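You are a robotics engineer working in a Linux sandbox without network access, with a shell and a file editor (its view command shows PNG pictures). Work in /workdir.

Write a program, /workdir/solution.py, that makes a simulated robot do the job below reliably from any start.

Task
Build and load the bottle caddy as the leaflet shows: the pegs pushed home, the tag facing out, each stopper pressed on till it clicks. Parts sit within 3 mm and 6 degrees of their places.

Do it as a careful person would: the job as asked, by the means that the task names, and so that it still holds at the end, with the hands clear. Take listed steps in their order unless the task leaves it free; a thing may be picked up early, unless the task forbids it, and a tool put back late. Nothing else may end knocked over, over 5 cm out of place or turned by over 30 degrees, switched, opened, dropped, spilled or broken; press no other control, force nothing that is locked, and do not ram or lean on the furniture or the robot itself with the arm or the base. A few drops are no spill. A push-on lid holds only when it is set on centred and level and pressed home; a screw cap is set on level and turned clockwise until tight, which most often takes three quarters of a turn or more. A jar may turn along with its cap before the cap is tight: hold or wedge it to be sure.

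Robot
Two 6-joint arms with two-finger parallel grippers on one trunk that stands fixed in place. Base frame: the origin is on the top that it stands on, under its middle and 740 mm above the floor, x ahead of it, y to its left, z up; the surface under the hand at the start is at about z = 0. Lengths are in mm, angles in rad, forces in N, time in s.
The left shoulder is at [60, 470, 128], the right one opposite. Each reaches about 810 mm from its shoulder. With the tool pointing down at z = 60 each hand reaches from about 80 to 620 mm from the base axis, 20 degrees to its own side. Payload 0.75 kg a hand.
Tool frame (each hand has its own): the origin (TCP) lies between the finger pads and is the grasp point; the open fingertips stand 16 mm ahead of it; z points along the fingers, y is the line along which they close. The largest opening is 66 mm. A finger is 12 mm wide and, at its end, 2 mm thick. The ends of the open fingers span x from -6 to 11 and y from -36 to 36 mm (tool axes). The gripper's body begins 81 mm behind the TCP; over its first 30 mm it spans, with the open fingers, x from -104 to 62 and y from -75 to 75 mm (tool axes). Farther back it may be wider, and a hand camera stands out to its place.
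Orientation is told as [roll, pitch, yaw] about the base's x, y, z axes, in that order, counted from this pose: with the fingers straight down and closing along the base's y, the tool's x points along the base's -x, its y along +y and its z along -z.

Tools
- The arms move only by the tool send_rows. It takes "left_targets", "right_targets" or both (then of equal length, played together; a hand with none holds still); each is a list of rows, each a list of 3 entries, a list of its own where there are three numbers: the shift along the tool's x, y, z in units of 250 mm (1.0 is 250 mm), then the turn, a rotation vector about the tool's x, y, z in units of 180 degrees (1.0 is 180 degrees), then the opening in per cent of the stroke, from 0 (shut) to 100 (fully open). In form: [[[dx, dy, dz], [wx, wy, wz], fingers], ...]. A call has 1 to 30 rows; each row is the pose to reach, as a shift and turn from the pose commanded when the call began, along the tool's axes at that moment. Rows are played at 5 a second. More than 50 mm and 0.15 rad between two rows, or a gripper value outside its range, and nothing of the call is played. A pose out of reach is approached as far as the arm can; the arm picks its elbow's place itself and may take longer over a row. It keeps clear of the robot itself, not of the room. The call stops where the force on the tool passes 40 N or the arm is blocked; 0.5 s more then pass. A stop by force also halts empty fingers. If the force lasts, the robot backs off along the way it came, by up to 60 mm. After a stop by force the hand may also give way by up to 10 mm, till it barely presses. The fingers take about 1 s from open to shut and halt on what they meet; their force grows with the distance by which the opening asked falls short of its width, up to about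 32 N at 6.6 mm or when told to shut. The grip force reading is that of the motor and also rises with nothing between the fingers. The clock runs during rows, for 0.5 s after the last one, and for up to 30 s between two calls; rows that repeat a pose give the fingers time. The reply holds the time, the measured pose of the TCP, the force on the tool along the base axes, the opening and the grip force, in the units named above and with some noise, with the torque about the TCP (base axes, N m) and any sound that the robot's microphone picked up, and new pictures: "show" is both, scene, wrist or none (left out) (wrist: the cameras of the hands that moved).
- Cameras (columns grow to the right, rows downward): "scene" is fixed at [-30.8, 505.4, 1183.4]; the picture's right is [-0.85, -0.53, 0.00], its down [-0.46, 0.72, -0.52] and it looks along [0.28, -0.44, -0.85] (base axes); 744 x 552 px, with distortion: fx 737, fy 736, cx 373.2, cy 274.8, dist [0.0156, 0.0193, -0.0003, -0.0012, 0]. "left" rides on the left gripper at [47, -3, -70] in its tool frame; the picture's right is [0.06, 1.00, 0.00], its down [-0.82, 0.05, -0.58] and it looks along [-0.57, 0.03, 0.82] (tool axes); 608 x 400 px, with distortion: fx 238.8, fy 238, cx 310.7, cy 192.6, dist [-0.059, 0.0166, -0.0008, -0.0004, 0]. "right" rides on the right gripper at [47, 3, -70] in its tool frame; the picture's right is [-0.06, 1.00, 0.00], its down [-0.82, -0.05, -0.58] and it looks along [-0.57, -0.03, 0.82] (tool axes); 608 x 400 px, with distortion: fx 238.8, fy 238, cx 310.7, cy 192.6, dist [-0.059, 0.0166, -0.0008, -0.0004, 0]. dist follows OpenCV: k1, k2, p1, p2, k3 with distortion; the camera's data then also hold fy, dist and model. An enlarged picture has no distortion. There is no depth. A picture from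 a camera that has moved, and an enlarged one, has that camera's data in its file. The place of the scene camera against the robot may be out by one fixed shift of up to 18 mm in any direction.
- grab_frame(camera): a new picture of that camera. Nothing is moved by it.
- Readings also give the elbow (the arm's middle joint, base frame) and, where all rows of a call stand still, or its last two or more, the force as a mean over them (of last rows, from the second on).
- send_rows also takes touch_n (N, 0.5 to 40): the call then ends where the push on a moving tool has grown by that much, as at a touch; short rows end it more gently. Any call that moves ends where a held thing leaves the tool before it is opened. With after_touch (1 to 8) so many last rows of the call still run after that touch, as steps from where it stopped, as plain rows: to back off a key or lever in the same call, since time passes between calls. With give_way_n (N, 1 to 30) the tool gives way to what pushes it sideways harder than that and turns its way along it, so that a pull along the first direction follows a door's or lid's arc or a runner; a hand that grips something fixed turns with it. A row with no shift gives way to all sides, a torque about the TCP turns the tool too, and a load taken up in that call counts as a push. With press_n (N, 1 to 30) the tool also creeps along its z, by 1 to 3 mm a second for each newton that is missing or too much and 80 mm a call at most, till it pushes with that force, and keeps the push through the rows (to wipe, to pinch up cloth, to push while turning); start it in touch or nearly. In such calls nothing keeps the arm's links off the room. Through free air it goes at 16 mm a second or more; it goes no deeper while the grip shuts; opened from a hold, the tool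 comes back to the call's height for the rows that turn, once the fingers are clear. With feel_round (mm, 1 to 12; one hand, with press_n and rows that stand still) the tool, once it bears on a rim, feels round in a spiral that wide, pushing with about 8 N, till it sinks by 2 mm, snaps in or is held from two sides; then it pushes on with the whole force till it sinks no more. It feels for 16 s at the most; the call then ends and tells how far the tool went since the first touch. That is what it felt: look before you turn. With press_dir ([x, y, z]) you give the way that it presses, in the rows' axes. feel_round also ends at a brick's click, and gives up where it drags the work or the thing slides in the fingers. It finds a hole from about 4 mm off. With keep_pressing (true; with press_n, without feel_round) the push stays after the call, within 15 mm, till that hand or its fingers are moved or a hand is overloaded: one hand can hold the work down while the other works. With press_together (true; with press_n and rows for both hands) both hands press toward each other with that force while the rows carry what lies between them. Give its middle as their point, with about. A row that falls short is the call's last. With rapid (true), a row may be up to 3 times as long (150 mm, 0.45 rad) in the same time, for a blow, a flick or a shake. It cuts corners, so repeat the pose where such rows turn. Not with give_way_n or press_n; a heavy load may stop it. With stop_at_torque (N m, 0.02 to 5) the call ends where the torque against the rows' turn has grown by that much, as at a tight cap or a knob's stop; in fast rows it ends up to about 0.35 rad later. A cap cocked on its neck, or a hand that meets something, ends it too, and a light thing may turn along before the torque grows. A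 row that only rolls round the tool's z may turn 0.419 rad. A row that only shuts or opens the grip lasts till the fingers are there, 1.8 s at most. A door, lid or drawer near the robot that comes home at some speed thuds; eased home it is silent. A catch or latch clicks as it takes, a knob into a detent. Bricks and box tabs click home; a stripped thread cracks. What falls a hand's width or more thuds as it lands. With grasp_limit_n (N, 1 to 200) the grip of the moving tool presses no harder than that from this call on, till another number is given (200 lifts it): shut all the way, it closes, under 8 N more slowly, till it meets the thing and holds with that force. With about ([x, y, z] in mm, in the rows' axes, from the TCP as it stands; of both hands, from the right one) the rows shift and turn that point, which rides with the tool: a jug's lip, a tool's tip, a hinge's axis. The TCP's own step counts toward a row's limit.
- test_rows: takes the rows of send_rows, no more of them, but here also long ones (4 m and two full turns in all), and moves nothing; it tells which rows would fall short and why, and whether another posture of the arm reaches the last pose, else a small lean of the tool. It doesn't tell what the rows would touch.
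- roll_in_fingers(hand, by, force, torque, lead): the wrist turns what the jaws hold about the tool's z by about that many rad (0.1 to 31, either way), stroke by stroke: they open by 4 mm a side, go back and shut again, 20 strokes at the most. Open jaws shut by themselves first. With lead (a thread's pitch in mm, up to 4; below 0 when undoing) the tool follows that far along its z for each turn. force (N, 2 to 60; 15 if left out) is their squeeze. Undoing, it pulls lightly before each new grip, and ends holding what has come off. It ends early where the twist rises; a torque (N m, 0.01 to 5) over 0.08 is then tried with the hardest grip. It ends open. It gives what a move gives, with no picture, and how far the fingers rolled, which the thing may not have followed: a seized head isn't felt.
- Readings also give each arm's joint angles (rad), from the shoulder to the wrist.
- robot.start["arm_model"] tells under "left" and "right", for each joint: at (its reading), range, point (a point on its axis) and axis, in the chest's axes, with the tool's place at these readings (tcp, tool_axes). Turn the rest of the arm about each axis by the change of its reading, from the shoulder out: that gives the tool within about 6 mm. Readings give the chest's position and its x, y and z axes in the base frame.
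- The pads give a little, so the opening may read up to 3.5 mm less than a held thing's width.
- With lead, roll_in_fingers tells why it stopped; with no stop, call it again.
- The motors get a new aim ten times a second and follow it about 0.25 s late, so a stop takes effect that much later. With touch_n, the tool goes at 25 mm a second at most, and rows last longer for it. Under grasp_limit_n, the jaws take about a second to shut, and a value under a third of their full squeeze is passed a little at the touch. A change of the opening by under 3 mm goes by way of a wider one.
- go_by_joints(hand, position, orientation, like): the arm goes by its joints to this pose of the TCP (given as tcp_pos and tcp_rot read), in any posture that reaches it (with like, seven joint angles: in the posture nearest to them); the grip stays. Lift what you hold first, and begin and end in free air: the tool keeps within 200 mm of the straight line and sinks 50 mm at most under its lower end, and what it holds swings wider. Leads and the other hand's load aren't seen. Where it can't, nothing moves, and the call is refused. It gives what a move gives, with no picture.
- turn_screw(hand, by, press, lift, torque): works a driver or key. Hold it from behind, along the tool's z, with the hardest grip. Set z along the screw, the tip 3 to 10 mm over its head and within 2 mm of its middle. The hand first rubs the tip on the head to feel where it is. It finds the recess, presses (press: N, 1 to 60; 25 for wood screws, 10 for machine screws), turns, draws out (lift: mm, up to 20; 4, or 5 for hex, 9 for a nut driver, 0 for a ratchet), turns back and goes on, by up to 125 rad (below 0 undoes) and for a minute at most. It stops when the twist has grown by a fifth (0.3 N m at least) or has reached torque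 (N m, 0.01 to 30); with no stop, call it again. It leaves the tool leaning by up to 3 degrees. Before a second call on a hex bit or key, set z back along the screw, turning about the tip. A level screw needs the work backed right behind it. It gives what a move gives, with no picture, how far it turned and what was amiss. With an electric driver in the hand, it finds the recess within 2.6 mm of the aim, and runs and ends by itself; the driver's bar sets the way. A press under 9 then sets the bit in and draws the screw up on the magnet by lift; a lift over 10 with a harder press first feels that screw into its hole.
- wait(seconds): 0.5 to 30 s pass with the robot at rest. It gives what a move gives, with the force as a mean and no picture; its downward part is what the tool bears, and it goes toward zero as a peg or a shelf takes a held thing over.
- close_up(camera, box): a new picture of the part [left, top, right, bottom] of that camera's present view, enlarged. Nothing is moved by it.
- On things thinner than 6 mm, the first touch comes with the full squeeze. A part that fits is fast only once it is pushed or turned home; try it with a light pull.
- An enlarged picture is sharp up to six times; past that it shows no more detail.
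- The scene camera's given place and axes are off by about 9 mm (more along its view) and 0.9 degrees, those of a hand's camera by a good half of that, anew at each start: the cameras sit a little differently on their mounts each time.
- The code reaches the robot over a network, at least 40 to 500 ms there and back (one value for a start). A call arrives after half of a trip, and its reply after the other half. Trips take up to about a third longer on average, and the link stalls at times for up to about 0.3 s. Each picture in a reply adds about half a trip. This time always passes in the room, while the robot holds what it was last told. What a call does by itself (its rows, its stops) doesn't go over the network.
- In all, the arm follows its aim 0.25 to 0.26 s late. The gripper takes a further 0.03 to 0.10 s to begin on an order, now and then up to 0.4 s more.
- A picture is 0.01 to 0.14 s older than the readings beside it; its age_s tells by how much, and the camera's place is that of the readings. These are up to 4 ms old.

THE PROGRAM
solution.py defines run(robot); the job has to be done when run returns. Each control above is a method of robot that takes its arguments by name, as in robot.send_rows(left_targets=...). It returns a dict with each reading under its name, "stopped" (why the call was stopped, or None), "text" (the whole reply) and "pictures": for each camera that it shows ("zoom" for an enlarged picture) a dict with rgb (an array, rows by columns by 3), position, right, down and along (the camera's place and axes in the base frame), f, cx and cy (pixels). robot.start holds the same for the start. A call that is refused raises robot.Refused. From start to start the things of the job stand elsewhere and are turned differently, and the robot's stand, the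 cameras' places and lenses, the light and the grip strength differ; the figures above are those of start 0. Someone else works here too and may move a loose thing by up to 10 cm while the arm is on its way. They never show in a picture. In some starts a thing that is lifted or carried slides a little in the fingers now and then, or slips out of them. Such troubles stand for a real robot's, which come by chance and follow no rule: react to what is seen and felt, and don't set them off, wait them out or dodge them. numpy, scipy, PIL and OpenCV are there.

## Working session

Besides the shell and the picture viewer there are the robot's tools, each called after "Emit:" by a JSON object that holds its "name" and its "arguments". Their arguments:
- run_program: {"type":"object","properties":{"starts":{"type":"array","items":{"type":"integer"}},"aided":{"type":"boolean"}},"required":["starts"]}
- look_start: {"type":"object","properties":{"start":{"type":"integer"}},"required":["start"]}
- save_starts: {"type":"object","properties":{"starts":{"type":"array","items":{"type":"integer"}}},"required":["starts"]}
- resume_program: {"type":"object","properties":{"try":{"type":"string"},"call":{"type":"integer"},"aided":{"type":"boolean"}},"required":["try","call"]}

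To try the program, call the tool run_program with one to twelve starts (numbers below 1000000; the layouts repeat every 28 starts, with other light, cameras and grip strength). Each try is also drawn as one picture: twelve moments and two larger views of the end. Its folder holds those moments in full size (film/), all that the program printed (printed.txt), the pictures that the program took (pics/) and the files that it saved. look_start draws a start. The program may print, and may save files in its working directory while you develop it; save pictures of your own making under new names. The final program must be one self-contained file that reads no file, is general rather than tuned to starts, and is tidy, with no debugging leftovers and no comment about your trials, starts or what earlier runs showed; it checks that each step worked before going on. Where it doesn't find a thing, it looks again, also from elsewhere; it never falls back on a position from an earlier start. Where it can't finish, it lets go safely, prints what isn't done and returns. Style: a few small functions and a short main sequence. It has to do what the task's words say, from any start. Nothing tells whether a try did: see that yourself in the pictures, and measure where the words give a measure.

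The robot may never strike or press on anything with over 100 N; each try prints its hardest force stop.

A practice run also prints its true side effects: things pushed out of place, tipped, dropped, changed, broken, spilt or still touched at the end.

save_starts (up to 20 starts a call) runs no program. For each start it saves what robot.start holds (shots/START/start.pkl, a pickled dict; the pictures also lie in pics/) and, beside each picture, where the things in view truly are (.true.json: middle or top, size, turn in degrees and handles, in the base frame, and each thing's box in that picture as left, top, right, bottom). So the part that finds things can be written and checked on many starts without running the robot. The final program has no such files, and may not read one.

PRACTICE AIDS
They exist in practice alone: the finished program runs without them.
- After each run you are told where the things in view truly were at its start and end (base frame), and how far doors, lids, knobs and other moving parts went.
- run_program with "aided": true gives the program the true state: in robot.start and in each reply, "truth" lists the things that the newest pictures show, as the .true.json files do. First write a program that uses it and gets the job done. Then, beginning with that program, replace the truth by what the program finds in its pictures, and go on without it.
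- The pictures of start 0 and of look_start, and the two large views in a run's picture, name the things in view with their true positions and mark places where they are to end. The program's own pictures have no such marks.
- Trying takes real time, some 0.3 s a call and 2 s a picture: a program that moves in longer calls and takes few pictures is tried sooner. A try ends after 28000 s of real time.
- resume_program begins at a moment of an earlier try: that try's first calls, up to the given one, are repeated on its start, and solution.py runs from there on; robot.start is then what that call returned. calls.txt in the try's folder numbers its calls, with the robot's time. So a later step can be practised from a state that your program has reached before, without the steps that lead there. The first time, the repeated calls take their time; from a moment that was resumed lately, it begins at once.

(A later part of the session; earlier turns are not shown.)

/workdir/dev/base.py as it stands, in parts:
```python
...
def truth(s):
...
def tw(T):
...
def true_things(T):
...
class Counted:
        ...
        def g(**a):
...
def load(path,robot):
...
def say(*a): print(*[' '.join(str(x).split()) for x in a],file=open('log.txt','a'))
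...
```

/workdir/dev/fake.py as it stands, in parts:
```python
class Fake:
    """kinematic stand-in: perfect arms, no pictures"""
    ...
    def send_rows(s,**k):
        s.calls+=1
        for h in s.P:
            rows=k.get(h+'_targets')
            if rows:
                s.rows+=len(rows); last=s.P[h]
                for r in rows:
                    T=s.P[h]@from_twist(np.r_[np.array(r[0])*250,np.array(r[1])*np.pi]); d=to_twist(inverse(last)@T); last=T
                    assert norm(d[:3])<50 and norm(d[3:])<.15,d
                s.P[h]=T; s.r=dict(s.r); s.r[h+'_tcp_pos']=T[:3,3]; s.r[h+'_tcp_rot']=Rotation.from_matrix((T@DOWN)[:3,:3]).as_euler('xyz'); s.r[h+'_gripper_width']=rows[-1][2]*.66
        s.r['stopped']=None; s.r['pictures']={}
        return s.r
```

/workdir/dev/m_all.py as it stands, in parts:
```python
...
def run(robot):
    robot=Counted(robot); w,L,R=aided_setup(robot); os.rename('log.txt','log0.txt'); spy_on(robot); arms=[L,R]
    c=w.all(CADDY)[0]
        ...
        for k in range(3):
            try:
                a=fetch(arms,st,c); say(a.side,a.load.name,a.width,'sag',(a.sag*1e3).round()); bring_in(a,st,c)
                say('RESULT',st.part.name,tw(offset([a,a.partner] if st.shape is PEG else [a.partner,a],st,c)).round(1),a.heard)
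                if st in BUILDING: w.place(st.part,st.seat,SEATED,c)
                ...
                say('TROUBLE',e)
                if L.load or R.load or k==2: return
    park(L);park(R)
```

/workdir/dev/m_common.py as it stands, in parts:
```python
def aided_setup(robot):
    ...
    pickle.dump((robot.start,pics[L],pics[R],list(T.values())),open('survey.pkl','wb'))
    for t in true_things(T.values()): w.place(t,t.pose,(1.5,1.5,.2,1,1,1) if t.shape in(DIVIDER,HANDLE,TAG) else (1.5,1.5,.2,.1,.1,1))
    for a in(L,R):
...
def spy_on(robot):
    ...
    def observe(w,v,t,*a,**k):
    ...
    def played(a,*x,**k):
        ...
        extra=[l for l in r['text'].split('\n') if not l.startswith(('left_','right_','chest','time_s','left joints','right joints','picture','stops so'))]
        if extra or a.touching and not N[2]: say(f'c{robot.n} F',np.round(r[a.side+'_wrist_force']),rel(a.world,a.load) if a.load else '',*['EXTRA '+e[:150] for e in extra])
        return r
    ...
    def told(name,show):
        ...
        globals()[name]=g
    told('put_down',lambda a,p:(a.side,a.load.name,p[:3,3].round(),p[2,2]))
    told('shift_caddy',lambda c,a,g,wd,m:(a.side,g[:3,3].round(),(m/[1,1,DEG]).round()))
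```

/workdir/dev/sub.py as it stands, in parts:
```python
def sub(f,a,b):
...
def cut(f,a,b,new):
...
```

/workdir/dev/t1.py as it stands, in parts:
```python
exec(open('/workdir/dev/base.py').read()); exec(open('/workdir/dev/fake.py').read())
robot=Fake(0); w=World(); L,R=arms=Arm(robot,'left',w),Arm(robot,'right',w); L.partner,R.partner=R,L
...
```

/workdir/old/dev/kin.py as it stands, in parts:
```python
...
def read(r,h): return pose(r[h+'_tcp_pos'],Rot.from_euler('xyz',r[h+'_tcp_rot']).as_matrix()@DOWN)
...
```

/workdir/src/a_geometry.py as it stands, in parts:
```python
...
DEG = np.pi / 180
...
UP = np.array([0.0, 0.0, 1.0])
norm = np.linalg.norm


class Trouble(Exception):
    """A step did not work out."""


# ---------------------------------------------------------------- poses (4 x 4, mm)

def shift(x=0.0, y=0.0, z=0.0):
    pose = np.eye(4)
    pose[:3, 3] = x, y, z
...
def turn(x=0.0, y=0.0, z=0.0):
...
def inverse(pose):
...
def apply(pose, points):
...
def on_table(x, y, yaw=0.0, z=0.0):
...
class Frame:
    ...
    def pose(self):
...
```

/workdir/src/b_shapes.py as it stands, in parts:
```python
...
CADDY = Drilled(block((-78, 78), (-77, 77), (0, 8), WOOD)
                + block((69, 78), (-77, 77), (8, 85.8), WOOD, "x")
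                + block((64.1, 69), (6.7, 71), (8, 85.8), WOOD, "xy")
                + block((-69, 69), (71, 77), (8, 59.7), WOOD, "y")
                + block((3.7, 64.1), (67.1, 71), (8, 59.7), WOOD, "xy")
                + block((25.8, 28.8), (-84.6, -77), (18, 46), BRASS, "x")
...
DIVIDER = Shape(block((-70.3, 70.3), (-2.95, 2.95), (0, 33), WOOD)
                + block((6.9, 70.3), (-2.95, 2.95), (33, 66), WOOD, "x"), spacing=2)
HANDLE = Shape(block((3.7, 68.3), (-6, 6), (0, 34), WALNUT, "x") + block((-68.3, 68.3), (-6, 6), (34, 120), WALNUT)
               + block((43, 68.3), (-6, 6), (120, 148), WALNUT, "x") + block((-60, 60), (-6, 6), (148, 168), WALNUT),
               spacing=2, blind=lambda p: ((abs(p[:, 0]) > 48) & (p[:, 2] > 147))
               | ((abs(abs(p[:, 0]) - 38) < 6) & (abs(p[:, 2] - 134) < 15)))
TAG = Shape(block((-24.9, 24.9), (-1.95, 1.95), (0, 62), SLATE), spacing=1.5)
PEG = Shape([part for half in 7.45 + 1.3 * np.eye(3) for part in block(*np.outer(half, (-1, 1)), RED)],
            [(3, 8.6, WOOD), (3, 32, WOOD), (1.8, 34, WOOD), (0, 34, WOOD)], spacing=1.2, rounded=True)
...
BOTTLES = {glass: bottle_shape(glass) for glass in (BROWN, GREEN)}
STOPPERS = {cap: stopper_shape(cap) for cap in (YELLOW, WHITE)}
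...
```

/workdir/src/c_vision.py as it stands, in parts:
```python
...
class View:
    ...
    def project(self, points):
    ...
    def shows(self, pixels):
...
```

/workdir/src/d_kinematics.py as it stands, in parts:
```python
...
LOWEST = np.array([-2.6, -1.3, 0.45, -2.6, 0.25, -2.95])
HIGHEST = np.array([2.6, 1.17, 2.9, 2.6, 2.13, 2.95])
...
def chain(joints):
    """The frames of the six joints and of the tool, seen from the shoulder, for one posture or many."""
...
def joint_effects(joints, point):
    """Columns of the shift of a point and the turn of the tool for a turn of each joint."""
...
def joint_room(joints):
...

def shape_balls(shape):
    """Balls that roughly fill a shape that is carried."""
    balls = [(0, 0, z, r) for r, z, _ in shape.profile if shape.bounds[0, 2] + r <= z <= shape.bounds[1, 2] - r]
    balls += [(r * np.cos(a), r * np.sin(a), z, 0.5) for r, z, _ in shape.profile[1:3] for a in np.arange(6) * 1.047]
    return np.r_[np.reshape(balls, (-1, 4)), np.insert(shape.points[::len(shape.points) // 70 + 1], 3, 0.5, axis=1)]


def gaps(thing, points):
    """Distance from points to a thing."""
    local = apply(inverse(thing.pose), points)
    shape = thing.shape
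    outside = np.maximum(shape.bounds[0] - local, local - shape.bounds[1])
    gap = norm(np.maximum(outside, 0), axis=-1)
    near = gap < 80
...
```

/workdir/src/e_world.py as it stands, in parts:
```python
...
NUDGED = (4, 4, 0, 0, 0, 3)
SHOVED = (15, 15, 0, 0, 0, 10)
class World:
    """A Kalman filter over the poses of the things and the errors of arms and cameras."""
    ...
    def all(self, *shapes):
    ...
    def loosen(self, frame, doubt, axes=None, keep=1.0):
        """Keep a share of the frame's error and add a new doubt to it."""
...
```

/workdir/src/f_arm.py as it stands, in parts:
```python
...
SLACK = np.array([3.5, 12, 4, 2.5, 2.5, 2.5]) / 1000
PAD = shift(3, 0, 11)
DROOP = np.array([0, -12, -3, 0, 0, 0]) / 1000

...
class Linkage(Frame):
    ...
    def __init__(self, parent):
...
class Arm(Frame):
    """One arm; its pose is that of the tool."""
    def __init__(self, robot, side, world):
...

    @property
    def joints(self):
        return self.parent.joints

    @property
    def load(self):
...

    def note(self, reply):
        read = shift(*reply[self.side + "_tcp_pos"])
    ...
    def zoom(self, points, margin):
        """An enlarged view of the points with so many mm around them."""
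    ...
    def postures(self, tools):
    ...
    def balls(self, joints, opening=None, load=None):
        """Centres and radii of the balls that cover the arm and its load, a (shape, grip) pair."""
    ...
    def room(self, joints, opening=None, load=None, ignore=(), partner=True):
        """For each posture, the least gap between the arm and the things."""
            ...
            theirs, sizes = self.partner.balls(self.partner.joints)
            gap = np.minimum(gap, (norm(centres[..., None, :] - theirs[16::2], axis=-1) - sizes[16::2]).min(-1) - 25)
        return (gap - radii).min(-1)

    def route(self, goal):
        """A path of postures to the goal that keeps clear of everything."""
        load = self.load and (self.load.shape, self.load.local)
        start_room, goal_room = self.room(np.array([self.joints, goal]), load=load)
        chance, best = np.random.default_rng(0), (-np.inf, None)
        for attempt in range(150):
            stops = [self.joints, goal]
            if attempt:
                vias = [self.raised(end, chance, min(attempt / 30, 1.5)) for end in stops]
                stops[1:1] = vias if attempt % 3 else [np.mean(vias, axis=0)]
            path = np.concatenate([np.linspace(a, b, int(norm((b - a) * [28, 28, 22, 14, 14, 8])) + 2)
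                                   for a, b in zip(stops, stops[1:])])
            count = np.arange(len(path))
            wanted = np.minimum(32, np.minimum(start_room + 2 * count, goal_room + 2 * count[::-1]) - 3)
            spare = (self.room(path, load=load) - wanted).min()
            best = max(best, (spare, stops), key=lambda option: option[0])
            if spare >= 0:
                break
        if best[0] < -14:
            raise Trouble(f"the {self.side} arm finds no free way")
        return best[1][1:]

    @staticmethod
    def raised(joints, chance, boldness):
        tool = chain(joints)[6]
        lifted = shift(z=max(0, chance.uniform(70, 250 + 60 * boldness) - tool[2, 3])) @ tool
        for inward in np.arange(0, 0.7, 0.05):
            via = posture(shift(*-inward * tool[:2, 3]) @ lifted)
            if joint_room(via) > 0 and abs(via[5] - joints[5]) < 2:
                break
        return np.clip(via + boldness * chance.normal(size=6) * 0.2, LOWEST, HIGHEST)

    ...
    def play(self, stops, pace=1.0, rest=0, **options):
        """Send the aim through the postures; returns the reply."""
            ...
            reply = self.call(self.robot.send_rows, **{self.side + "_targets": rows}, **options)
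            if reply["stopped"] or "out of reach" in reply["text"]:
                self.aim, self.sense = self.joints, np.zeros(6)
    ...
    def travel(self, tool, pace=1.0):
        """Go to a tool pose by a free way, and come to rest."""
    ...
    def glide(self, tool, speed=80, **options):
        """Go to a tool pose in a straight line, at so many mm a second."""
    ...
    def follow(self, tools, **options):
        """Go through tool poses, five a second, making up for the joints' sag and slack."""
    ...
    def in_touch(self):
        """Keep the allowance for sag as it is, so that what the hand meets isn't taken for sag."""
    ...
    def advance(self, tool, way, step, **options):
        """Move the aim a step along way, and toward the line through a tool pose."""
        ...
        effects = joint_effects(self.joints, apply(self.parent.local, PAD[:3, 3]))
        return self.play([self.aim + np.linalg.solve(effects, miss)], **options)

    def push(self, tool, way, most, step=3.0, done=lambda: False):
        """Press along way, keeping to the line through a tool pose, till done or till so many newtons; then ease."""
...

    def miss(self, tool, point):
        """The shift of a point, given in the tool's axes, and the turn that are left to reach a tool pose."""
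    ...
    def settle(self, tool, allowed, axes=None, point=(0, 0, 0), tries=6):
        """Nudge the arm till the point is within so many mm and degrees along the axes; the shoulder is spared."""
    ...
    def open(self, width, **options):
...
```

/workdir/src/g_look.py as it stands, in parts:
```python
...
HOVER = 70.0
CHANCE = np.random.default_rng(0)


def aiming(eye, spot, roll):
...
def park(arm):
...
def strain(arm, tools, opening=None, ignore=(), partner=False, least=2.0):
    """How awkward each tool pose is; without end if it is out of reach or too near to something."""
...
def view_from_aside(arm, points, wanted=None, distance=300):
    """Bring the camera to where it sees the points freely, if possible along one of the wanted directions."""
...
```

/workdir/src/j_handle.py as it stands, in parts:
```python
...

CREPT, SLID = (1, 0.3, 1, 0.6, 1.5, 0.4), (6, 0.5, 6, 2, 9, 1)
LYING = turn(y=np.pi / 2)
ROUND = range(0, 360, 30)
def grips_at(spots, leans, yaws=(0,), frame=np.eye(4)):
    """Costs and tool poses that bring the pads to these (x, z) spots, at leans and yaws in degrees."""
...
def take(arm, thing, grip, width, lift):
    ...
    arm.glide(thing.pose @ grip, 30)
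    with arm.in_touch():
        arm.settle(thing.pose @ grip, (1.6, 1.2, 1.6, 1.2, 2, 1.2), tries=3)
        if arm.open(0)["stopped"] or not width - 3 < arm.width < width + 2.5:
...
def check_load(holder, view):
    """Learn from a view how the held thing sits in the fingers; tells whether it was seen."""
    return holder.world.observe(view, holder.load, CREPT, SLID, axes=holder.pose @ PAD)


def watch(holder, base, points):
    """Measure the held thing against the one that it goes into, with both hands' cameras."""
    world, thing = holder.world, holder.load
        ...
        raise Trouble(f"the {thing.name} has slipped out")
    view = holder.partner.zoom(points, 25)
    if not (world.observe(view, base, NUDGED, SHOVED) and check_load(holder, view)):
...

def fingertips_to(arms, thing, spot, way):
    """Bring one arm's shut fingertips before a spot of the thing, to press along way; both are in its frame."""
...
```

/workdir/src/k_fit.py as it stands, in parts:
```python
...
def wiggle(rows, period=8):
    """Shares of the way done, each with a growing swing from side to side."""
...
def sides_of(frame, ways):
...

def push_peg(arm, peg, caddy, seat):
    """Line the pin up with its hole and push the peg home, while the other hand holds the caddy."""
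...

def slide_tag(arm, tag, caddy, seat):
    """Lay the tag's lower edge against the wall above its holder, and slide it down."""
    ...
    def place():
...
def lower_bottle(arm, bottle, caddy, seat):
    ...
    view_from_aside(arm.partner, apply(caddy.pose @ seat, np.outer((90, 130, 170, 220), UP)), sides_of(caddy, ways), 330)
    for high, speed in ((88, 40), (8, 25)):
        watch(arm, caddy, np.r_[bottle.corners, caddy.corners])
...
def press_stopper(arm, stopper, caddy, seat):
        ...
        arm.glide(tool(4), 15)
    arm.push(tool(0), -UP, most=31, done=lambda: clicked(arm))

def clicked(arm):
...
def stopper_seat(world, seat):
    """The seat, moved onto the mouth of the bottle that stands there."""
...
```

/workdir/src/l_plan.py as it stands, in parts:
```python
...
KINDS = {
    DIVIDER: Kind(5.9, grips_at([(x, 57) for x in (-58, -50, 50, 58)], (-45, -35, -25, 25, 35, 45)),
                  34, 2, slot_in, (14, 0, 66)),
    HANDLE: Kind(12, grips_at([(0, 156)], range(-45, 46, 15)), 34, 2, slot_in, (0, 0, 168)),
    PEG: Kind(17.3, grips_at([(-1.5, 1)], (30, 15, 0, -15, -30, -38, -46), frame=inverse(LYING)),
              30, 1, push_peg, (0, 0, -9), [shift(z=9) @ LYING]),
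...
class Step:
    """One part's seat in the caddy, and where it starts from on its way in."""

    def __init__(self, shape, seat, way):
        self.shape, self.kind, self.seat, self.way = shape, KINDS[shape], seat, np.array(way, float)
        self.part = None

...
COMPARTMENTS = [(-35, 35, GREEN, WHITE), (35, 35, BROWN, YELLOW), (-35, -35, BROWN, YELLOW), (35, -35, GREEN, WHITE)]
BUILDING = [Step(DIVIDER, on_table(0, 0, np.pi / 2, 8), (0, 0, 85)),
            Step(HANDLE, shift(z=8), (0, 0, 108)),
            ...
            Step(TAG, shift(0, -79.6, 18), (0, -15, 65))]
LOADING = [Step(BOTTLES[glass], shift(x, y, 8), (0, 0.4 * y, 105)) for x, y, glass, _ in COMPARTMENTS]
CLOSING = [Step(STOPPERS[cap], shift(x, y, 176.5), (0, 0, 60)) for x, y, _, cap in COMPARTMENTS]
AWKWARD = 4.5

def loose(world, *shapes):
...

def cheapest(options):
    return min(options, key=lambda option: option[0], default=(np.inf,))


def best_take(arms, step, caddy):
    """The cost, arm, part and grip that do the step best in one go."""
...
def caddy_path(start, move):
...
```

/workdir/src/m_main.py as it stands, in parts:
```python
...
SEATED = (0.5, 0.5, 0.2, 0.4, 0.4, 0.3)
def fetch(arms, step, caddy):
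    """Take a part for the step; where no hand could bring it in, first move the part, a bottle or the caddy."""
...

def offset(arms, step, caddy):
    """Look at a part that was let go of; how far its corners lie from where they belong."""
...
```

```bash
cd /workdir && cat > dev/t2.py <<'E'
exec(open('/workdir/dev/base.py').read()); exec(open('/workdir/dev/fake.py').read())
log,K=pickle.load(open('runs/016_start13/gap.pkl','rb'))
from collections import Counter
print(Counter(re.sub(r'[\d.]+','#',l[-1])[:110] for l in log).most_common(5))
print([l[-1][:400] for l in log if 'other' in l[-1]][:2])
X=[];Y=[]
for k in range(6):
    D=[d for d in K if d[0]==k]
    x=np.array([d[1]-d[2] for d in D]); y=np.array([joint_effects(d[2],chain(d[2])[6][:3,3]).T@np.r_[d[3],np.array(d[4])*1000] for d in D])/1000
    X.append(x-x.mean(0)); Y.append(y-y.mean(0)); print(k,-(X[-1]*Y[-1]).sum(0)/(X[-1]**2).sum(0),y.mean(0),x.mean(0)*1e3)
X=np.concatenate(X);Y=np.concatenate(Y); print(-(X*Y).sum(0)/(X*X).sum(0),[np.corrcoef(X[:,j],Y[:,j])[0,1].round(2) for j in range(6)],X.std(0)*1e3,Y.std(0))
E
python3 dev/t2.py
```

```text
[('every row is in reach', 101), ('right hand would fall short: row #, # (row #: the arm would meet the other arm; short by # mm and # rad; no cl', 5), ('right hand would fall short: row #, #, #, # (row #: the arm would meet the other arm; short by # mm and # rad;', 4), ('left hand would fall short: row # (row #: the arm would meet the other arm; short by # mm and # rad; no clear ', 2), ('right hand would fall short: row #, #, #, #, # (row #: the arm would meet the other arm; short by # mm and # r', 2)]
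['left hand would fall short: row 29, 30 (row 29: the arm would meet the other arm; short by 6.0 mm and 0.017 rad; another posture of the arm reaches the last pose)', 'left hand would fall short: row 29, 30 (row 29: the arm would meet the other arm; short by 3.0 mm and 0.0 rad; no clear posture reaches the last pose from here; it does with the tool turned by [-0.209, -0.14, -0.052] rad about the base axes)']
0 [-294.84   -0.29  390.52   34.25  210.73    4.5 ] [ 0.19  0.61  0.14  0.14 -0.2  -0.  ] [ -0.83 -19.4  -11.18  -3.     0.8   -1.26]
1 [  6.77  38.55  47.74  48.45 -22.39  11.11] [ 0.62  0.96 -0.3   0.27 -1.03  0.  ] [  0.66 -25.58  -8.15  -6.78   0.57   0.11]
2 [ 39.31 156.5  344.34  -5.67  84.58   6.4 ] [ 0.21  0.91 -0.48  0.03 -0.57  0.01] [ -0.15 -19.29 -13.46  -1.6    1.84  -2.2 ]
3 [-74.66  61.97 176.91 -44.21 239.31   7.62] [-0.14 -0.09  0.22  0.07  0.22  0.02] [  0.22 -14.7   -5.33  -5.66  -0.82  -2.45]
4 [155.36  84.29   3.75  91.23 172.51  -0.5 ] [ 1.53  1.22 -1.1  -0.06 -1.78 -0.01] [ -2.15 -28.16  -3.16  -7.66  -0.19   2.52]
5 [171.59  32.98  89.46  -8.49 189.14 -12.83] [-0.39  0.3   1.35  0.09  1.25  0.01] [ -0.31 -10.52  -7.02  -3.48   0.15  -0.64]
[ 24.1   58.75 168.66  30.14 127.57   4.48] [np.float64(-0.07), np.float64(-0.48), np.float64(-0.39), np.float64(-0.36), np.float64(-0.26), np.float64(-0.41)] [2.25 8.43 4.35 3.23 3.16 2.95] [0.8  1.03 1.86 0.27 1.52 0.03]
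```

```bash
cd /workdir && cat > dev/t2.py <<'E'
exec(open('/workdir/dev/base.py').read()); exec(open('/workdir/dev/fake.py').read())
log,K=pickle.load(open('runs/016_start13/gap.pkl','rb'))
robot=Fake(0); w=World(); L,R=arms=Arm(robot,'left',w),Arm(robot,'right',w); L.partner,R.partner=R,L
out=[]
for side,aim,j,path,text in log:
    A,B=(L,R) if side=='left' else (R,L)
    m=re.search(r'\(row (\d+): the arm would meet (.*?);',text)
    if not m: continue
    c,rr=B.balls(path[int(m[1])-1]); t,s=A.balls(j); g=norm(c[:,None]-t,axis=-1)-s-rr[:,None]
    out.append((round(g.min()),*map(int,np.unravel_index(g.argmin(),g.shape)),m[2][-5:]))
print(sorted(out))
E
python3 dev/t2.py
```

```text
[(-17, 21, 21, 'r arm'), (-17, 43, 37, 'r arm'), (-16, 25, 18, 'r arm'), (-15, 20, 24, 'r arm'), (-15, 43, 37, 'r arm'), (-14, 25, 20, 'r arm'), (-14, 38, 18, 'r arm'), (-14, 39, 37, 'r arm'), (-13, 20, 31, 'r arm'), (-12, 32, 14, 'r arm'), (-12, 36, 22, 'r arm'), (-12, 38, 22, 'r arm'), (-12, 42, 37, 'r arm'), (-8, 38, 39, 'r arm'), (-8, 50, 16, 'r arm'), (-6, 32, 38, 'r arm'), (-6, 37, 37, 'r arm'), (-5, 31, 16, 'r arm'), (-3, 43, 24, 'r arm'), (-2, 20, 22, 'r arm'), (-2, 38, 12, 'r arm'), (-2, 39, 42, 'r arm'), (0, 42, 20, 'r arm')]
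```

```bash
cd /workdir && cat > dev/t2.py <<'E'
exec(open('/workdir/dev/base.py').read())
log,K=pickle.load(open('runs/016_start13/gap.pkl','rb'))
for d in K[10:16]: print(np.array(d[3]),np.array(d[4]),(d[1]-d[2])*1e3)
print(np.std([d[3] for d in K],0),np.std([d[4] for d in K],0))
X=[];Y=[]
for k in range(6):
    D=[d for d in K if d[0]==k]
    x=np.array([np.linalg.inv(joint_effects(d[2],chain(d[2])[6][:3,3]).T)[:3]*(d[2]-d[1])*1000 for d in D]); y=np.array([d[3] for d in D])
    X.append((x-x.mean(0)).reshape(-1,6)); Y.append((y-y.mean(0)).ravel())
X=np.concatenate(X);Y=np.concatenate(Y); k=np.linalg.lstsq(X,Y)[0]; print(k,Y.std(),(Y-X@k).std())
E
python3 dev/t2.py
```

```text
[-1.84  2.25 -0.14] [ 0.12  0.2  -0.22] [  2.41 -14.59  -5.64  -1.47  -0.09  -1.22]
[ 6.26 -7.42 -0.4 ] [-0.11 -0.23  0.2 ] [  1.79 -37.01  -6.03  -4.18   2.85   1.73]
[ 6.48 -8.77 -0.6 ] [-0.03 -0.08  0.09] [  3.42 -42.42   6.22  -7.86  -6.8    3.37]
[ 8.39 -9.6   1.92] [ 0.19 -0.05 -0.04] [  1.87 -34.46  -5.59  -7.1   -5.09  -0.11]
[ 3.01 -2.58 -3.97] [ 0.03 -0.16  0.03] [ -2.13 -34.63  -9.08 -10.98  -1.84  -0.4 ]
[ 10.98 -12.48   5.2 ] [ 0.1  -0.1   0.03] [ -2.61 -28.74  -9.55 -10.41   4.61  -0.  ]
[4.22 7.83 3.47] [0.17 0.12 0.11]
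[  40.91  125.     71.3   267.62 -286.5  -202.46] 4.878564377856347 3.1194517892189366
```

```bash
cd /workdir && cat > /tmp/e.py <<'E'
exec(open('/workdir/dev/sub.py').read())
f='src/d_kinematics.py'
cut(f,'def shape_balls','def gaps','''def shape_balls(shape):
    """Balls that roughly fill a shape that is carried."""
    balls = list(np.insert(shape.points[::len(shape.points) // 70 + 1], 3, 0.5, axis=1))
    if len(shape.profile):
        radii, heights = shape.profile[:, :2].T
        zs = np.linspace(heights[0] + radii[2], heights[-1] - radii[-2], 8)
        balls += [(0, 0, z, r) for z, r in zip(zs, np.interp(zs, heights, radii))]
        balls += [(0.8 * radii[2] * np.cos(a), 0.8 * radii[2] * np.sin(a), heights[0] + radii[2] / 5, radii[2] / 4)
                  for a in np.arange(10) * np.pi / 5]
    return np.array(balls)


''')
f='src/f_arm.py'
sub(f,'DROOP = np.array([0, -12, -3, 0, 0, 0]) / 1000','DROOP = np.array([0, -15, -11, 0, 0, 0]) / 1000')
sub(f,'theirs[16::2], axis=-1) - sizes[16::2]).min(-1) - 25)','theirs[12:], axis=-1) - sizes[12:]).min(-1) - 12)')
cut(f,'    def route(self','    @staticmethod','''    def route(self, goal):
        """A path of postures to the goal that keeps clear of everything."""
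        load = self.load and (self.load.shape, self.load.local)
        opening = max(self.width, self.opening)
        start_room, goal_room = self.room(np.array([self.joints, goal]), opening, load)

        def rated(vias):
            stops = [self.joints, *vias, goal]
            path = np.concatenate([np.linspace(a, b, int(norm((b - a) * STRIDE)) + 2) for a, b in zip(stops, stops[1:])])
            wanted = np.minimum(start_room + 3 * norm((path - path[0]) * STRIDE, axis=1),
                                goal_room + 3 * norm((path - goal) * STRIDE, axis=1))
            lack = np.maximum(np.minimum(35, wanted - 3) - self.room(path, opening, load), 0)
            return lack.max() + lack.mean(), vias

        best = rated([])
        for attempt in range(300):
            if best[0] < 1 + attempt / 50:
                break
            if attempt < 30 or attempt % 4 == 0 or not len(best[1]):
                vias = [self.raised(end, min(attempt / 20, 1.5)) for end in (self.joints, goal)]
                vias = vias if attempt % 3 else [np.mean(vias, axis=0)]
            else:
                change = CHANCE.normal(size=np.shape(best[1])) * CHANCE.uniform(0, 2.5, (len(best[1]), 1)) / STRIDE
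                vias = np.clip(best[1] + change, LOWEST, HIGHEST)
            best = cheapest([best, rated(vias)])
        if best[0] > 22:
            raise Trouble(f"the {self.side} arm finds no free way")
        return [*best[1], goal]

''')
sub(f,'def raised(joints, chance, boldness)','def raised(joints, boldness)')
sub(f,'chance.uniform(70','CHANCE.uniform(70'); sub(f,'boldness * chance.normal','boldness * CHANCE.normal')
sub(f,'PAD = shift','STRIDE = np.array([34, 34, 26, 16, 16, 9])\nPAD = shift')
sub('src/g_look.py','CHANCE = np.random.default_rng(0)\n','')
sub('src/a_geometry.py','norm = np.linalg.norm\n','CHANCE = np.random.default_rng(0)\nnorm = np.linalg.norm\n')
sub('src/l_plan.py','''def cheapest(options):
    return min(options, key=lambda option: option[0], default=(np.inf,))


''','')
sub('src/a_geometry.py','''work out."""
''','''work out."""


def cheapest(options):
    """Of tuples that begin with a cost, the one with the least."""
    return min(options, key=lambda option: option[0], default=(np.inf,))
''')
sub('src/l_plan.py','(0, 0.4 * y, 105)','(0, 0.8 * y, 108)')
cut('src/j_handle.py','def fingertips_to',None,'''def best_poke(arm, spot, way):
    """The cost, arm and tool pose with which the shut fingertips best press along way on a spot."""
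    _, grips = grips_at([(0, 0)], range(0, 61, 15), ROUND, shift(*spot))
    grips = grips @ shift(z=-5)
    aligned = grips[:, :3, 2] @ way
    costs = 4 * (1 - aligned) + sum(strain(arm, shift(*-out * way) @ grips, 4, least=0) for out in (9, 45))
    costs[(aligned < -0.3) | (joint_room(arm.postures(shift(*25 * way) @ grips)) < -0.1)] = np.inf
    return costs.min(), arm, grips[costs.argmin()]


def fingertips_to(arm, caddy, tool, way):
    """Bring the shut fingertips close before a tool pose, which like way is given in the caddy's frame."""
    arm.opening = 4
    arm.travel(caddy.pose @ shift(*-45 * way) @ tool)
    arm.world.observe(arm.zoom(caddy.corners, 20), caddy, 0, NUDGED)
    arm.glide(caddy.pose @ shift(*-10 * way) @ tool, 35)
    arm.settle(caddy.pose @ shift(*-8 * way) @ tool, (1.5, 1.5, 2, 3, 3, 3), point=PAD[:3, 3], tries=3)
''')
sub('src/j_handle.py','CREPT, SLID = (1, 0.3, 1, 0.6, 1.5, 0.4), (6, 0.5, 6, 2, 9, 1)','CREPT, SLID, SWUNG = (1, 0.3, 1, 0.6, 1.5, 0.4), (5, 0.5, 5, 2, 7, 1), (14, 1, 14, 4, 22, 2)')
sub('src/j_handle.py','CREPT, SLID, axes','CREPT, SLID, SWUNG, axes')
f='src/k_fit.py'
cut(f,'def push_peg','def slide_tag','''def insert_peg(arm, peg, caddy, seat):
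    """Line the pin up with its hole and push it in till the caddy would slide along."""
    def tool(out, aside=0.0, up=0.0):
        return caddy.pose @ seat @ shift(up, aside, -out) @ inverse(peg.local)

    def left_out():
        watch(arm, caddy, points, 50)
        view = arm.zoom(np.r_[peg.corners, points], 35)
        arm.world.observe(view, caddy)
        arm.world.observe(view, peg)
        return -(inverse(caddy.pose @ seat) @ peg.pose)[2, 3]

    points = apply(caddy.pose @ seat, np.outer((5, -15, -35), UP))
    outward = np.sign(seat[0, 3]) * 0.3
    view_from_aside(arm.partner, points, sides_of(caddy, [(outward, 1, 0.5), (outward, -1, 0.5)]), 280)
    for attempt in range(5):
        left_out()
        arm.glide(tool(32), 30)
        left_out()
        arm.settle(tool(29), (0.7, 0.7, 2, 1.5, 1.5, 4), peg.pose, apply(peg.local, (0, 0, 34)))
        with arm.in_touch():
            arm.follow([tool(27 - 9 * share, attempt * swing, attempt * np.sin(3 * np.pi * share))
                        for share, swing in wiggle(6 + 18 * bool(attempt), 6)])
            if left_out() < 22.5:
                break
            arm.glide(arm.pose @ peg.local @ shift(z=-12) @ inverse(peg.local), 30)
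    else:
        raise Trouble("the peg doesn't find its hole")
    for _ in range(3):
        arm.push(tool(6), (caddy.pose @ seat)[:3, 2], most=26, beyond=0)
        if left_out() < 11:
            break


''')
cut(f,'    for high, speed in ((88','    with arm.in_touch():\n        arm.glide(tool(-1.5)','''    for high in (90, 84, 35, 6, 4):
        watch(arm, caddy, np.r_[bottle.corners, caddy.corners])
        if high < 10 and (bottle.pose - caddy.pose @ seat)[2, 3] > 45:
            raise Trouble("the bottle doesn't go in")
        arm.glide(tool(high), 30)
        arm.settle(tool(high), (1, 1, 3, 1, 1, 8), caddy.pose, bottle.local[:3, 3], 3)
''')
sub('src/j_handle.py','def watch(holder, base, points):','def watch(holder, base, points, margin=25):')
sub('src/j_handle.py','holder.partner.zoom(points, 25)','holder.partner.zoom(points, margin)')
sub('src/j_handle.py',"with both hands' cameras","with the other hand's camera")
cut('src/f_arm.py','    def push(self','    def miss','''    def push(self, tool, way, most, beyond=7, done=lambda: False):
        """Press along way to beyond a tool pose, or till done, or till so many newtons; then ease off."""
        with self.in_touch():
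            for _ in range(25):
                reply = self.advance(tool, way, 3, rest=2)
                force = np.array(reply.get(self.side + "_mean force", reply[self.side + "_wrist_force"]))
                if done() or self.halted or -force @ way > most or self.miss(tool, PAD[:3, 3])[:3] @ way < -beyond:
                    break
            self.play([self.postures(shift(*way) @ self.pose) + self.sag])

''')
sub('src/f_arm.py','''            if reply["stopped"] or "out of reach" in reply["text"]:''','''            if self.halted:''')
sub('src/f_arm.py','''    def note(self, reply):''','''    @property
    def halted(self):
        return bool(self.reply["stopped"]) or "out of reach" in self.reply["text"]

    def note(self, reply):''')
f='src/l_plan.py'
sub(f,'push_peg','insert_peg')
cut('src/m_main.py','def offset',None,'''def measure(arms, step, caddy, fresh=False):
    """Look at a part that was let go of; its pose as seen from its seat."""
    thing, world = step.part, arms[0].world
    seat = inverse(caddy.pose) @ stopper_seat(world, caddy.pose @ step.seat) if step in CLOSING else step.seat
    seat = max(seat @ step.kind.turns, key=lambda pose: np.trace(pose[:3, :3].T @ thing.local[:3, :3]))
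    start = thing.local if step in LOADING else seat @ shift(z=(inverse(seat) @ thing.local)[2, 3])
    world.place(thing, start, SEATED, caddy)
    spot = apply(thing.pose, [step.kind.press_spot])
    for arm, move in itertools.product(arms, (True,) if fresh else (False, True)):
        if move:
            park(arm.partner)
            view_from_aside(arm, spot, sides_of(caddy, step.sides))
        view = arm.zoom(thing.corners, 45)
        if ((move or gaps(thing, view.pose[None, :3, 3])[0] > 170 and view.shows(view.project(spot)).all())
                and world.observe(view, caddy, 0, NUDGED, SHOVED)
                and world.observe(view, thing, (1, 1, 4, 1, 1, 1), (3, 3, 15, 8, 8, 3), axes=thing.pose)):
            return inverse(seat) @ thing.local
    raise Trouble(f"the {thing.name} isn't seen in its place")


def press_down(arms, step, caddy):
    """Press a part home with one hand's fingertips."""
    spot = apply(step.part.pose, step.kind.press_spot)
    cost, arm, tool = cheapest(best_poke(arm, spot, -UP) for arm in arms)
    if cost == np.inf:
        raise Trouble(f"no hand reaches the {step.part.name} to press on it")
    tool = inverse(caddy.pose) @ tool
    park(arm.partner)
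    fingertips_to(arm, caddy, tool, -UP)
    arm.heard.clear()
    arm.push(caddy.pose @ tool, -UP, 31 if step in CLOSING else 16,
             (step.part.local - step.seat)[2, 3] + 7, partial(clicked, arm))
    arm.glide(shift(z=35) @ arm.pose, 50)
    return arm


def press_pegs(arms, caddy):
    """Push both pegs home at once, one hand against the other."""
    pegs = [peg for peg in arms[0].world.all(PEG) if peg.parent is caddy]
    plans = [[best_poke(arm, apply(peg.pose, (2, 0, -9)), peg.pose[:3, 2]) for arm, peg in zip(order, pegs)]
             for order in (arms, arms[::-1])]
    cost, plan = cheapest((plan[0][0] + plan[1][0], plan) for plan in plans)
    if cost == np.inf:
        raise Trouble("the hands don't reach both pegs")
    plan = sorted((-cost, arm.side, arm, inverse(caddy.pose) @ tool, peg.local[:3, 2])
                  for (cost, arm, tool), peg in zip(plan, pegs))
    park(plan[1][2])
    for *_, arm, tool, way in plan:
        fingertips_to(arm, caddy, tool, way)
    for (*_, arm, tool, way), beyond in zip(plan, (4, 40)):
        arm.push(caddy.pose @ tool, caddy.pose[:3, :3] @ way, 28, beyond)
    for *_, arm, tool, way in plan[::-1]:
        arm.glide(caddy.pose @ shift(*-35 * way) @ tool, 40)
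    arms[0].world.loosen(caddy, (8, 4, 0, 0, 0, 3), caddy.pose)
''')
sub(f,'''    def __init__(self, shape, seat, way):
        self.shape, self.kind, self.seat, self.way = shape, KINDS[shape], seat, np.array(way, float)
        self.part = None''','''    def __init__(self, shape, seat, way, sides):
        self.shape, self.kind, self.seat, self.way = shape, KINDS[shape], seat, np.array(way, float)
        self.sides, self.part = sides, None''')
sub(f,"One part's seat in the caddy, and where it starts from on its way in.","One part's seat in the caddy, where it starts from on its way in, and from which sides it is best seen.")
cut(f,'BUILDING = [','AWKWARD =','''BOTH_SIDES = [(0, 1, 0.8), (0, -1, 0.8)]
BUILDING = [Step(DIVIDER, on_table(0, 0, np.pi / 2, 8), (0, 0, 85), [(1, 1, 1.5), (-1, 1, 1.5), (1, -1, 1.5), (-1, -1, 1.5)]),
            Step(HANDLE, shift(z=8), (0, 0, 108), BOTH_SIDES),
            Step(PEG, shift(-87, 0, 68) @ LYING, (-58, 0, 0), [(-0.2, 1, 1), (-0.2, -1, 1), (-0.2, 0, 1)]),
            Step(PEG, turn(z=np.pi) @ shift(-87, 0, 68) @ LYING, (58, 0, 0), [(0.2, 1, 1), (0.2, -1, 1), (0.2, 0, 1)]),
            Step(TAG, shift(0, -79.6, 18), (0, -15, 65), [(0.6, -1, 0.8), (-0.6, -1, 0.8)])]
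LOADING = [Step(BOTTLES[glass], shift(x, y, 8), (0, 0.8 * y, 108), [(0, y, 30), (x, y, 40)])
           for x, y, glass, _ in COMPARTMENTS]
CLOSING = [Step(STOPPERS[cap], shift(x, y, 176.5), (0, 0, 60), [(0, y, 20), (x, y, 28), (x, 0, 20)])
           for x, y, _, cap in COMPARTMENTS]
''')
E
python3 /tmp/e.py; sed -i "s/s.r\['stopped'\]=None;/s.r['stopped']=None; s.r['text']='';/" dev/fake.py; cat > dev/t1.py <<'E'
exec(open('/workdir/dev/base.py').read()); exec(open('/workdir/dev/fake.py').read())
robot=Fake(0); w=World(); L,R=arms=Arm(robot,'left',w),Arm(robot,'right',w); L.partner,R.partner=R,L
park(L);park(R)
ch=cheapest; last=[0]
for s in range(int(sys.argv[1]),28,2):
    w.things[5:]=true_things(truth(s)); c=w.all(CADDY)[0]; out=[]; t0=time.time()
    far=lambda st:-norm(apply(c.pose,st.seat[:3,3])-R.shoulder[:3,3])
    def take(a,t,g,*x): a.t=t
    def put_down(a,p): a.t.local=p; out.append(a.side[0]+('>' if a.t.shape is st.shape else 'B>'))
    def shift_caddy(c,a,g,wd,m): c.local=caddy_path(c.local,m)[-1]; out.append('%s[%d %d %d]'%(a.side[0],*(m/[1,1,DEG])))
    for st in BUILDING[:4]:
        if not loose(w,st.shape): out.append('?'); continue
        try: a=fetch(arms,st,c); out.append(a.side[0]+'%.1f'%best_take(arms,st,c)[0]); t=a.t
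        except Trouble: out.append('--'); t=loose(w,st.shape)[0]
        t.parent,t.local=c,st.seat
    P=[[best_poke(a,apply(p.pose,(2,0,-17)),p.pose[:3,2]) for a,p in zip(o,w.all(PEG))] for o in (arms,arms[::-1])]
    print(s,*out,np.array([[q[0] for q in p] for p in P]).ravel(),'%.0fs'%(time.time()-t0))
E
(python3 dev/t1.py 0 > /tmp/a0 & python3 dev/t1.py 1 > /tmp/a1; wait; sort -n /tmp/a0 /tmp/a1)
```

```text
0 l2.1 l0.9 rB> l> r1.6 l1.5 [0.72 1.15  inf 4.94] 6s
1 l2.5 l0.7 l[-6 6 -18] l> r2.1 l2.0 [4.15 3.39 2.31 1.57] 2s
2 l2.3 l0.3 l2.2 l> r2.1 [1.78 1.1   inf 5.07] 2s
3 l2.1 l0.5 l2.0 l> r1.8 [5.96  inf 1.23 0.99] 1s
4 l2.3 l0.3 rB> l> r1.7 l> l1.6 [ inf 4.86 1.1  1.61] 6s
5 l2.6 l0.4 l1.6 rB> rB> l> r1.9 [inf inf 1.1 1. ] 12s
6 l2.1 l0.9 rB> l> r1.6 l1.9 [0.74 1.67  inf 4.4 ] 5s
7 l2.1 l1.0 l1.8 rB> l> r1.7 [4.88  inf 1.43 0.7 ] 4s
8 l2.5 l1.5 l1.6 l> r1.5 [2.52  inf 1.08 0.86] 1s
9 l2.3 l0.9 rB> l> r1.5 l1.8 [ inf  inf 1.61 0.71] 5s
10 rB> r3.6 l0.5 l1.6 l1.6 [1.65 3.25  inf 2.94] 4s
11 l2.2 l0.3 l2.4 rB> l> r1.6 [1.28 0.95  inf 3.85] 4s
12 l2.1 l1.0 l1.7 l> r1.8 [0.68 2.53  inf 4.83] 1s
13 l2.2 l0.8 l1.7 rB> l> r2.2 [ inf  inf 0.81 0.78] 5s
14 r[-12 13 16] l2.9 l2.7 r[-4 -15 -21] l> r1.9 l2.2 [0.88 1.77 1.63  inf] 6s
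15 l2.5 l1.4 l[-14 7 13] l1.7 l> l1.6 [1.34 0.99  inf 1.86] 3s
16 l2.1 l0.4 l1.5 rB> l> r1.8 [0.86 2.05  inf 3.86] 4s
17 lB> r3.4 l0.4 l> r1.7 l2.5 [1.17 1.82 6.25 6.06] 4s
18 l2.6 l0.4 l> r1.6 l1.7 [1.47 1.43  inf 5.4 ] 1s
19 r2.5 l1.7 l1.9 r[-9 -8 13] l2.4 [2.96 4.01 2.41 1.62] 2s
20 l2.0 l1.1 l1.5 rB> l> r1.7 [0.79 0.94  inf 5.87] 5s
21 l2.6 l0.5 l2.8 l2.4 [3.54  inf 1.18 0.82] 0s
22 l2.3 l0.3 l1.7 l> r2.1 [1.98 2.34 6.18  inf] 1s
23 l2.2 l2.0 l2.0 rB> l> r1.8 [3.96 5.18 0.9  0.88] 3s
24 l2.6 l0.5 l1.6 l[4 -7 20] l> l1.7 [0.78 1.04  inf 2.78] 3s
25 l2.4 l0.5 l> r1.6 l> l1.6 [1.12 0.85 5.89  inf] 2s
26 l2.2 l0.4 l2.3 l> r1.5 [5.79  inf 0.91 1.1 ] 1s
27 l2.6 l0.5 l[-14 15 10] l2.0 l> l1.5 [1.48  inf 1.37 1.77] 4s
```

```bash
cd /workdir && cat > /tmp/e.py <<'E'
exec(open('/workdir/dev/sub.py').read())
f='src/f_arm.py'
cut(f,'    def push(self','    def miss','')
sub(f,'''        return self.play([self.aim + np.linalg.solve(effects, miss)], **options)''','''        with self.in_touch():
            return self.play([self.aim + np.linalg.solve(effects, miss)], **options)''')
open('/workdir/src/j_handle.py','a').write('''

def push(pushes, most, beyond=7, done=lambda: False):
    """Each arm presses along its way to beyond a tool pose, or till done, or till so many newtons; then it eases."""
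    for _ in range(25):
        forces, left = [], []
        for arm, tool, way in pushes:
            reply = arm.advance(tool, way, 3, rest=2)
            forces.append(np.inf if arm.halted else -way @ reply[arm.side + "_mean force"])
            left.append(arm.miss(tool, PAD[:3, 3])[:3] @ way)
        if done() or np.mean(forces) > most or np.mean(left) < -beyond:
            break
    for arm, _, way in pushes:
        with arm.in_touch():
            arm.play([arm.postures(shift(*way) @ arm.pose) + arm.sag])
''')
f='src/k_fit.py'
sub(f,'arm.push(tool(6), (caddy.pose @ seat)[:3, 2], most=26, beyond=0)','push([(arm, tool(6), (caddy.pose @ seat)[:3, 2])], most=26, beyond=0)')
sub(f,'arm.push(tool(0), -UP, most=31, done=lambda: clicked(arm))','push([(arm, tool(0), -UP)], most=31, done=partial(clicked, arm))')
f='src/m_main.py'
cut(f,'    arm.push(caddy.pose @ tool, -UP','    arm.glide(shift(z=35)','''    push([(arm, caddy.pose @ tool, -UP)], 31 if step in CLOSING else 16, (step.part.local - step.seat)[2, 3] + 7,
         partial(clicked, arm))
''')
cut(f,'    plan = sorted(',None,'''    pushes = [(arm, inverse(caddy.pose) @ tool, peg.local[:3, 2]) for (_, arm, tool), peg in zip(plan, pegs)]
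    park(pushes[1][0])
    for arm, tool, way in pushes:
        fingertips_to(arm, caddy, tool, way)
    push([(arm, caddy.pose @ tool, caddy.pose[:3, :3] @ way) for arm, tool, way in pushes], most=28, beyond=22)
    for arm, tool, way in pushes:
        arm.glide(caddy.pose @ shift(*-35 * way) @ tool, 40)
    for step in PEGS:
        step.part.local = step.seat
    arms[0].world.loosen(caddy, NUDGED)


def push_pegs_home(arms, caddy):
    for _ in range(3):
        press_pegs(arms, caddy)
        if all(measure(arms, step, caddy)[2, 3] > -1.5 for step in PEGS):
            return
    raise Trouble("the pegs don't go home")


def see_seated(arms, step, caddy):
    """Check that a part sits in its place, and press it home if it stands too high."""
    for _ in range(3):
        high = measure(arms[::-1], step, caddy)[2, 3]
        if clicked(arms[0]) and high < 3 if step in CLOSING else high < 2 or step in PEGS:
            return
        arm = press_down(arms, step, caddy)
        arms = [arm, arm.partner]
    raise Trouble(f"the {step.part.name} doesn't go home")
''')
sub('src/l_plan.py','LOADING = [','PEGS = BUILDING[2:4]\nLOADING = [')
sub('dev/m_common.py',"    told('put_down'","""    ms=measure
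    def measured(a,st,c,**k):
        D=ms(a,st,c,**k); say('RESULT',st.part.name,tw(D).round(1),a[0].heard,a[1].heard); return D
    globals()['measure']=measured
    told('press_down',lambda *a:()); told('press_pegs',lambda *a:())
    told('put_down'""")
sub('dev/m_common.py',"*['EXTRA '+e[:150] for e in extra])","*['EXTRA '+e[:150] for e in extra]); pickle.dump((robot.n,a.side,a.aim,a.joints,a.sag,r.get(a.side+'_mean force')),open('touch.pkl','ab'))")
cut('dev/m_all.py',"                say('RESULT'","                break","""                see_seated([a,a.partner],st,c)
                if n==3: push_pegs_home(arms,c)
""")
sub('dev/m_all.py',"if L.load or R.load or k==2","if L.load or R.load or st.part or k==2")
sub('dev/m_common.py',"    for t in true_things(T.values()):","    TT=true_things(T.values()); TT=[t for i,t in enumerate(TT) if all(norm(t.middle-o.middle)>5 or t.shape is not o.shape for o in TT[:i])]\n    for t in TT:")
E
python3 /tmp/e.py; ./build.sh dev/m_common.py dev/m_all.py
```

```text
(no output)
```

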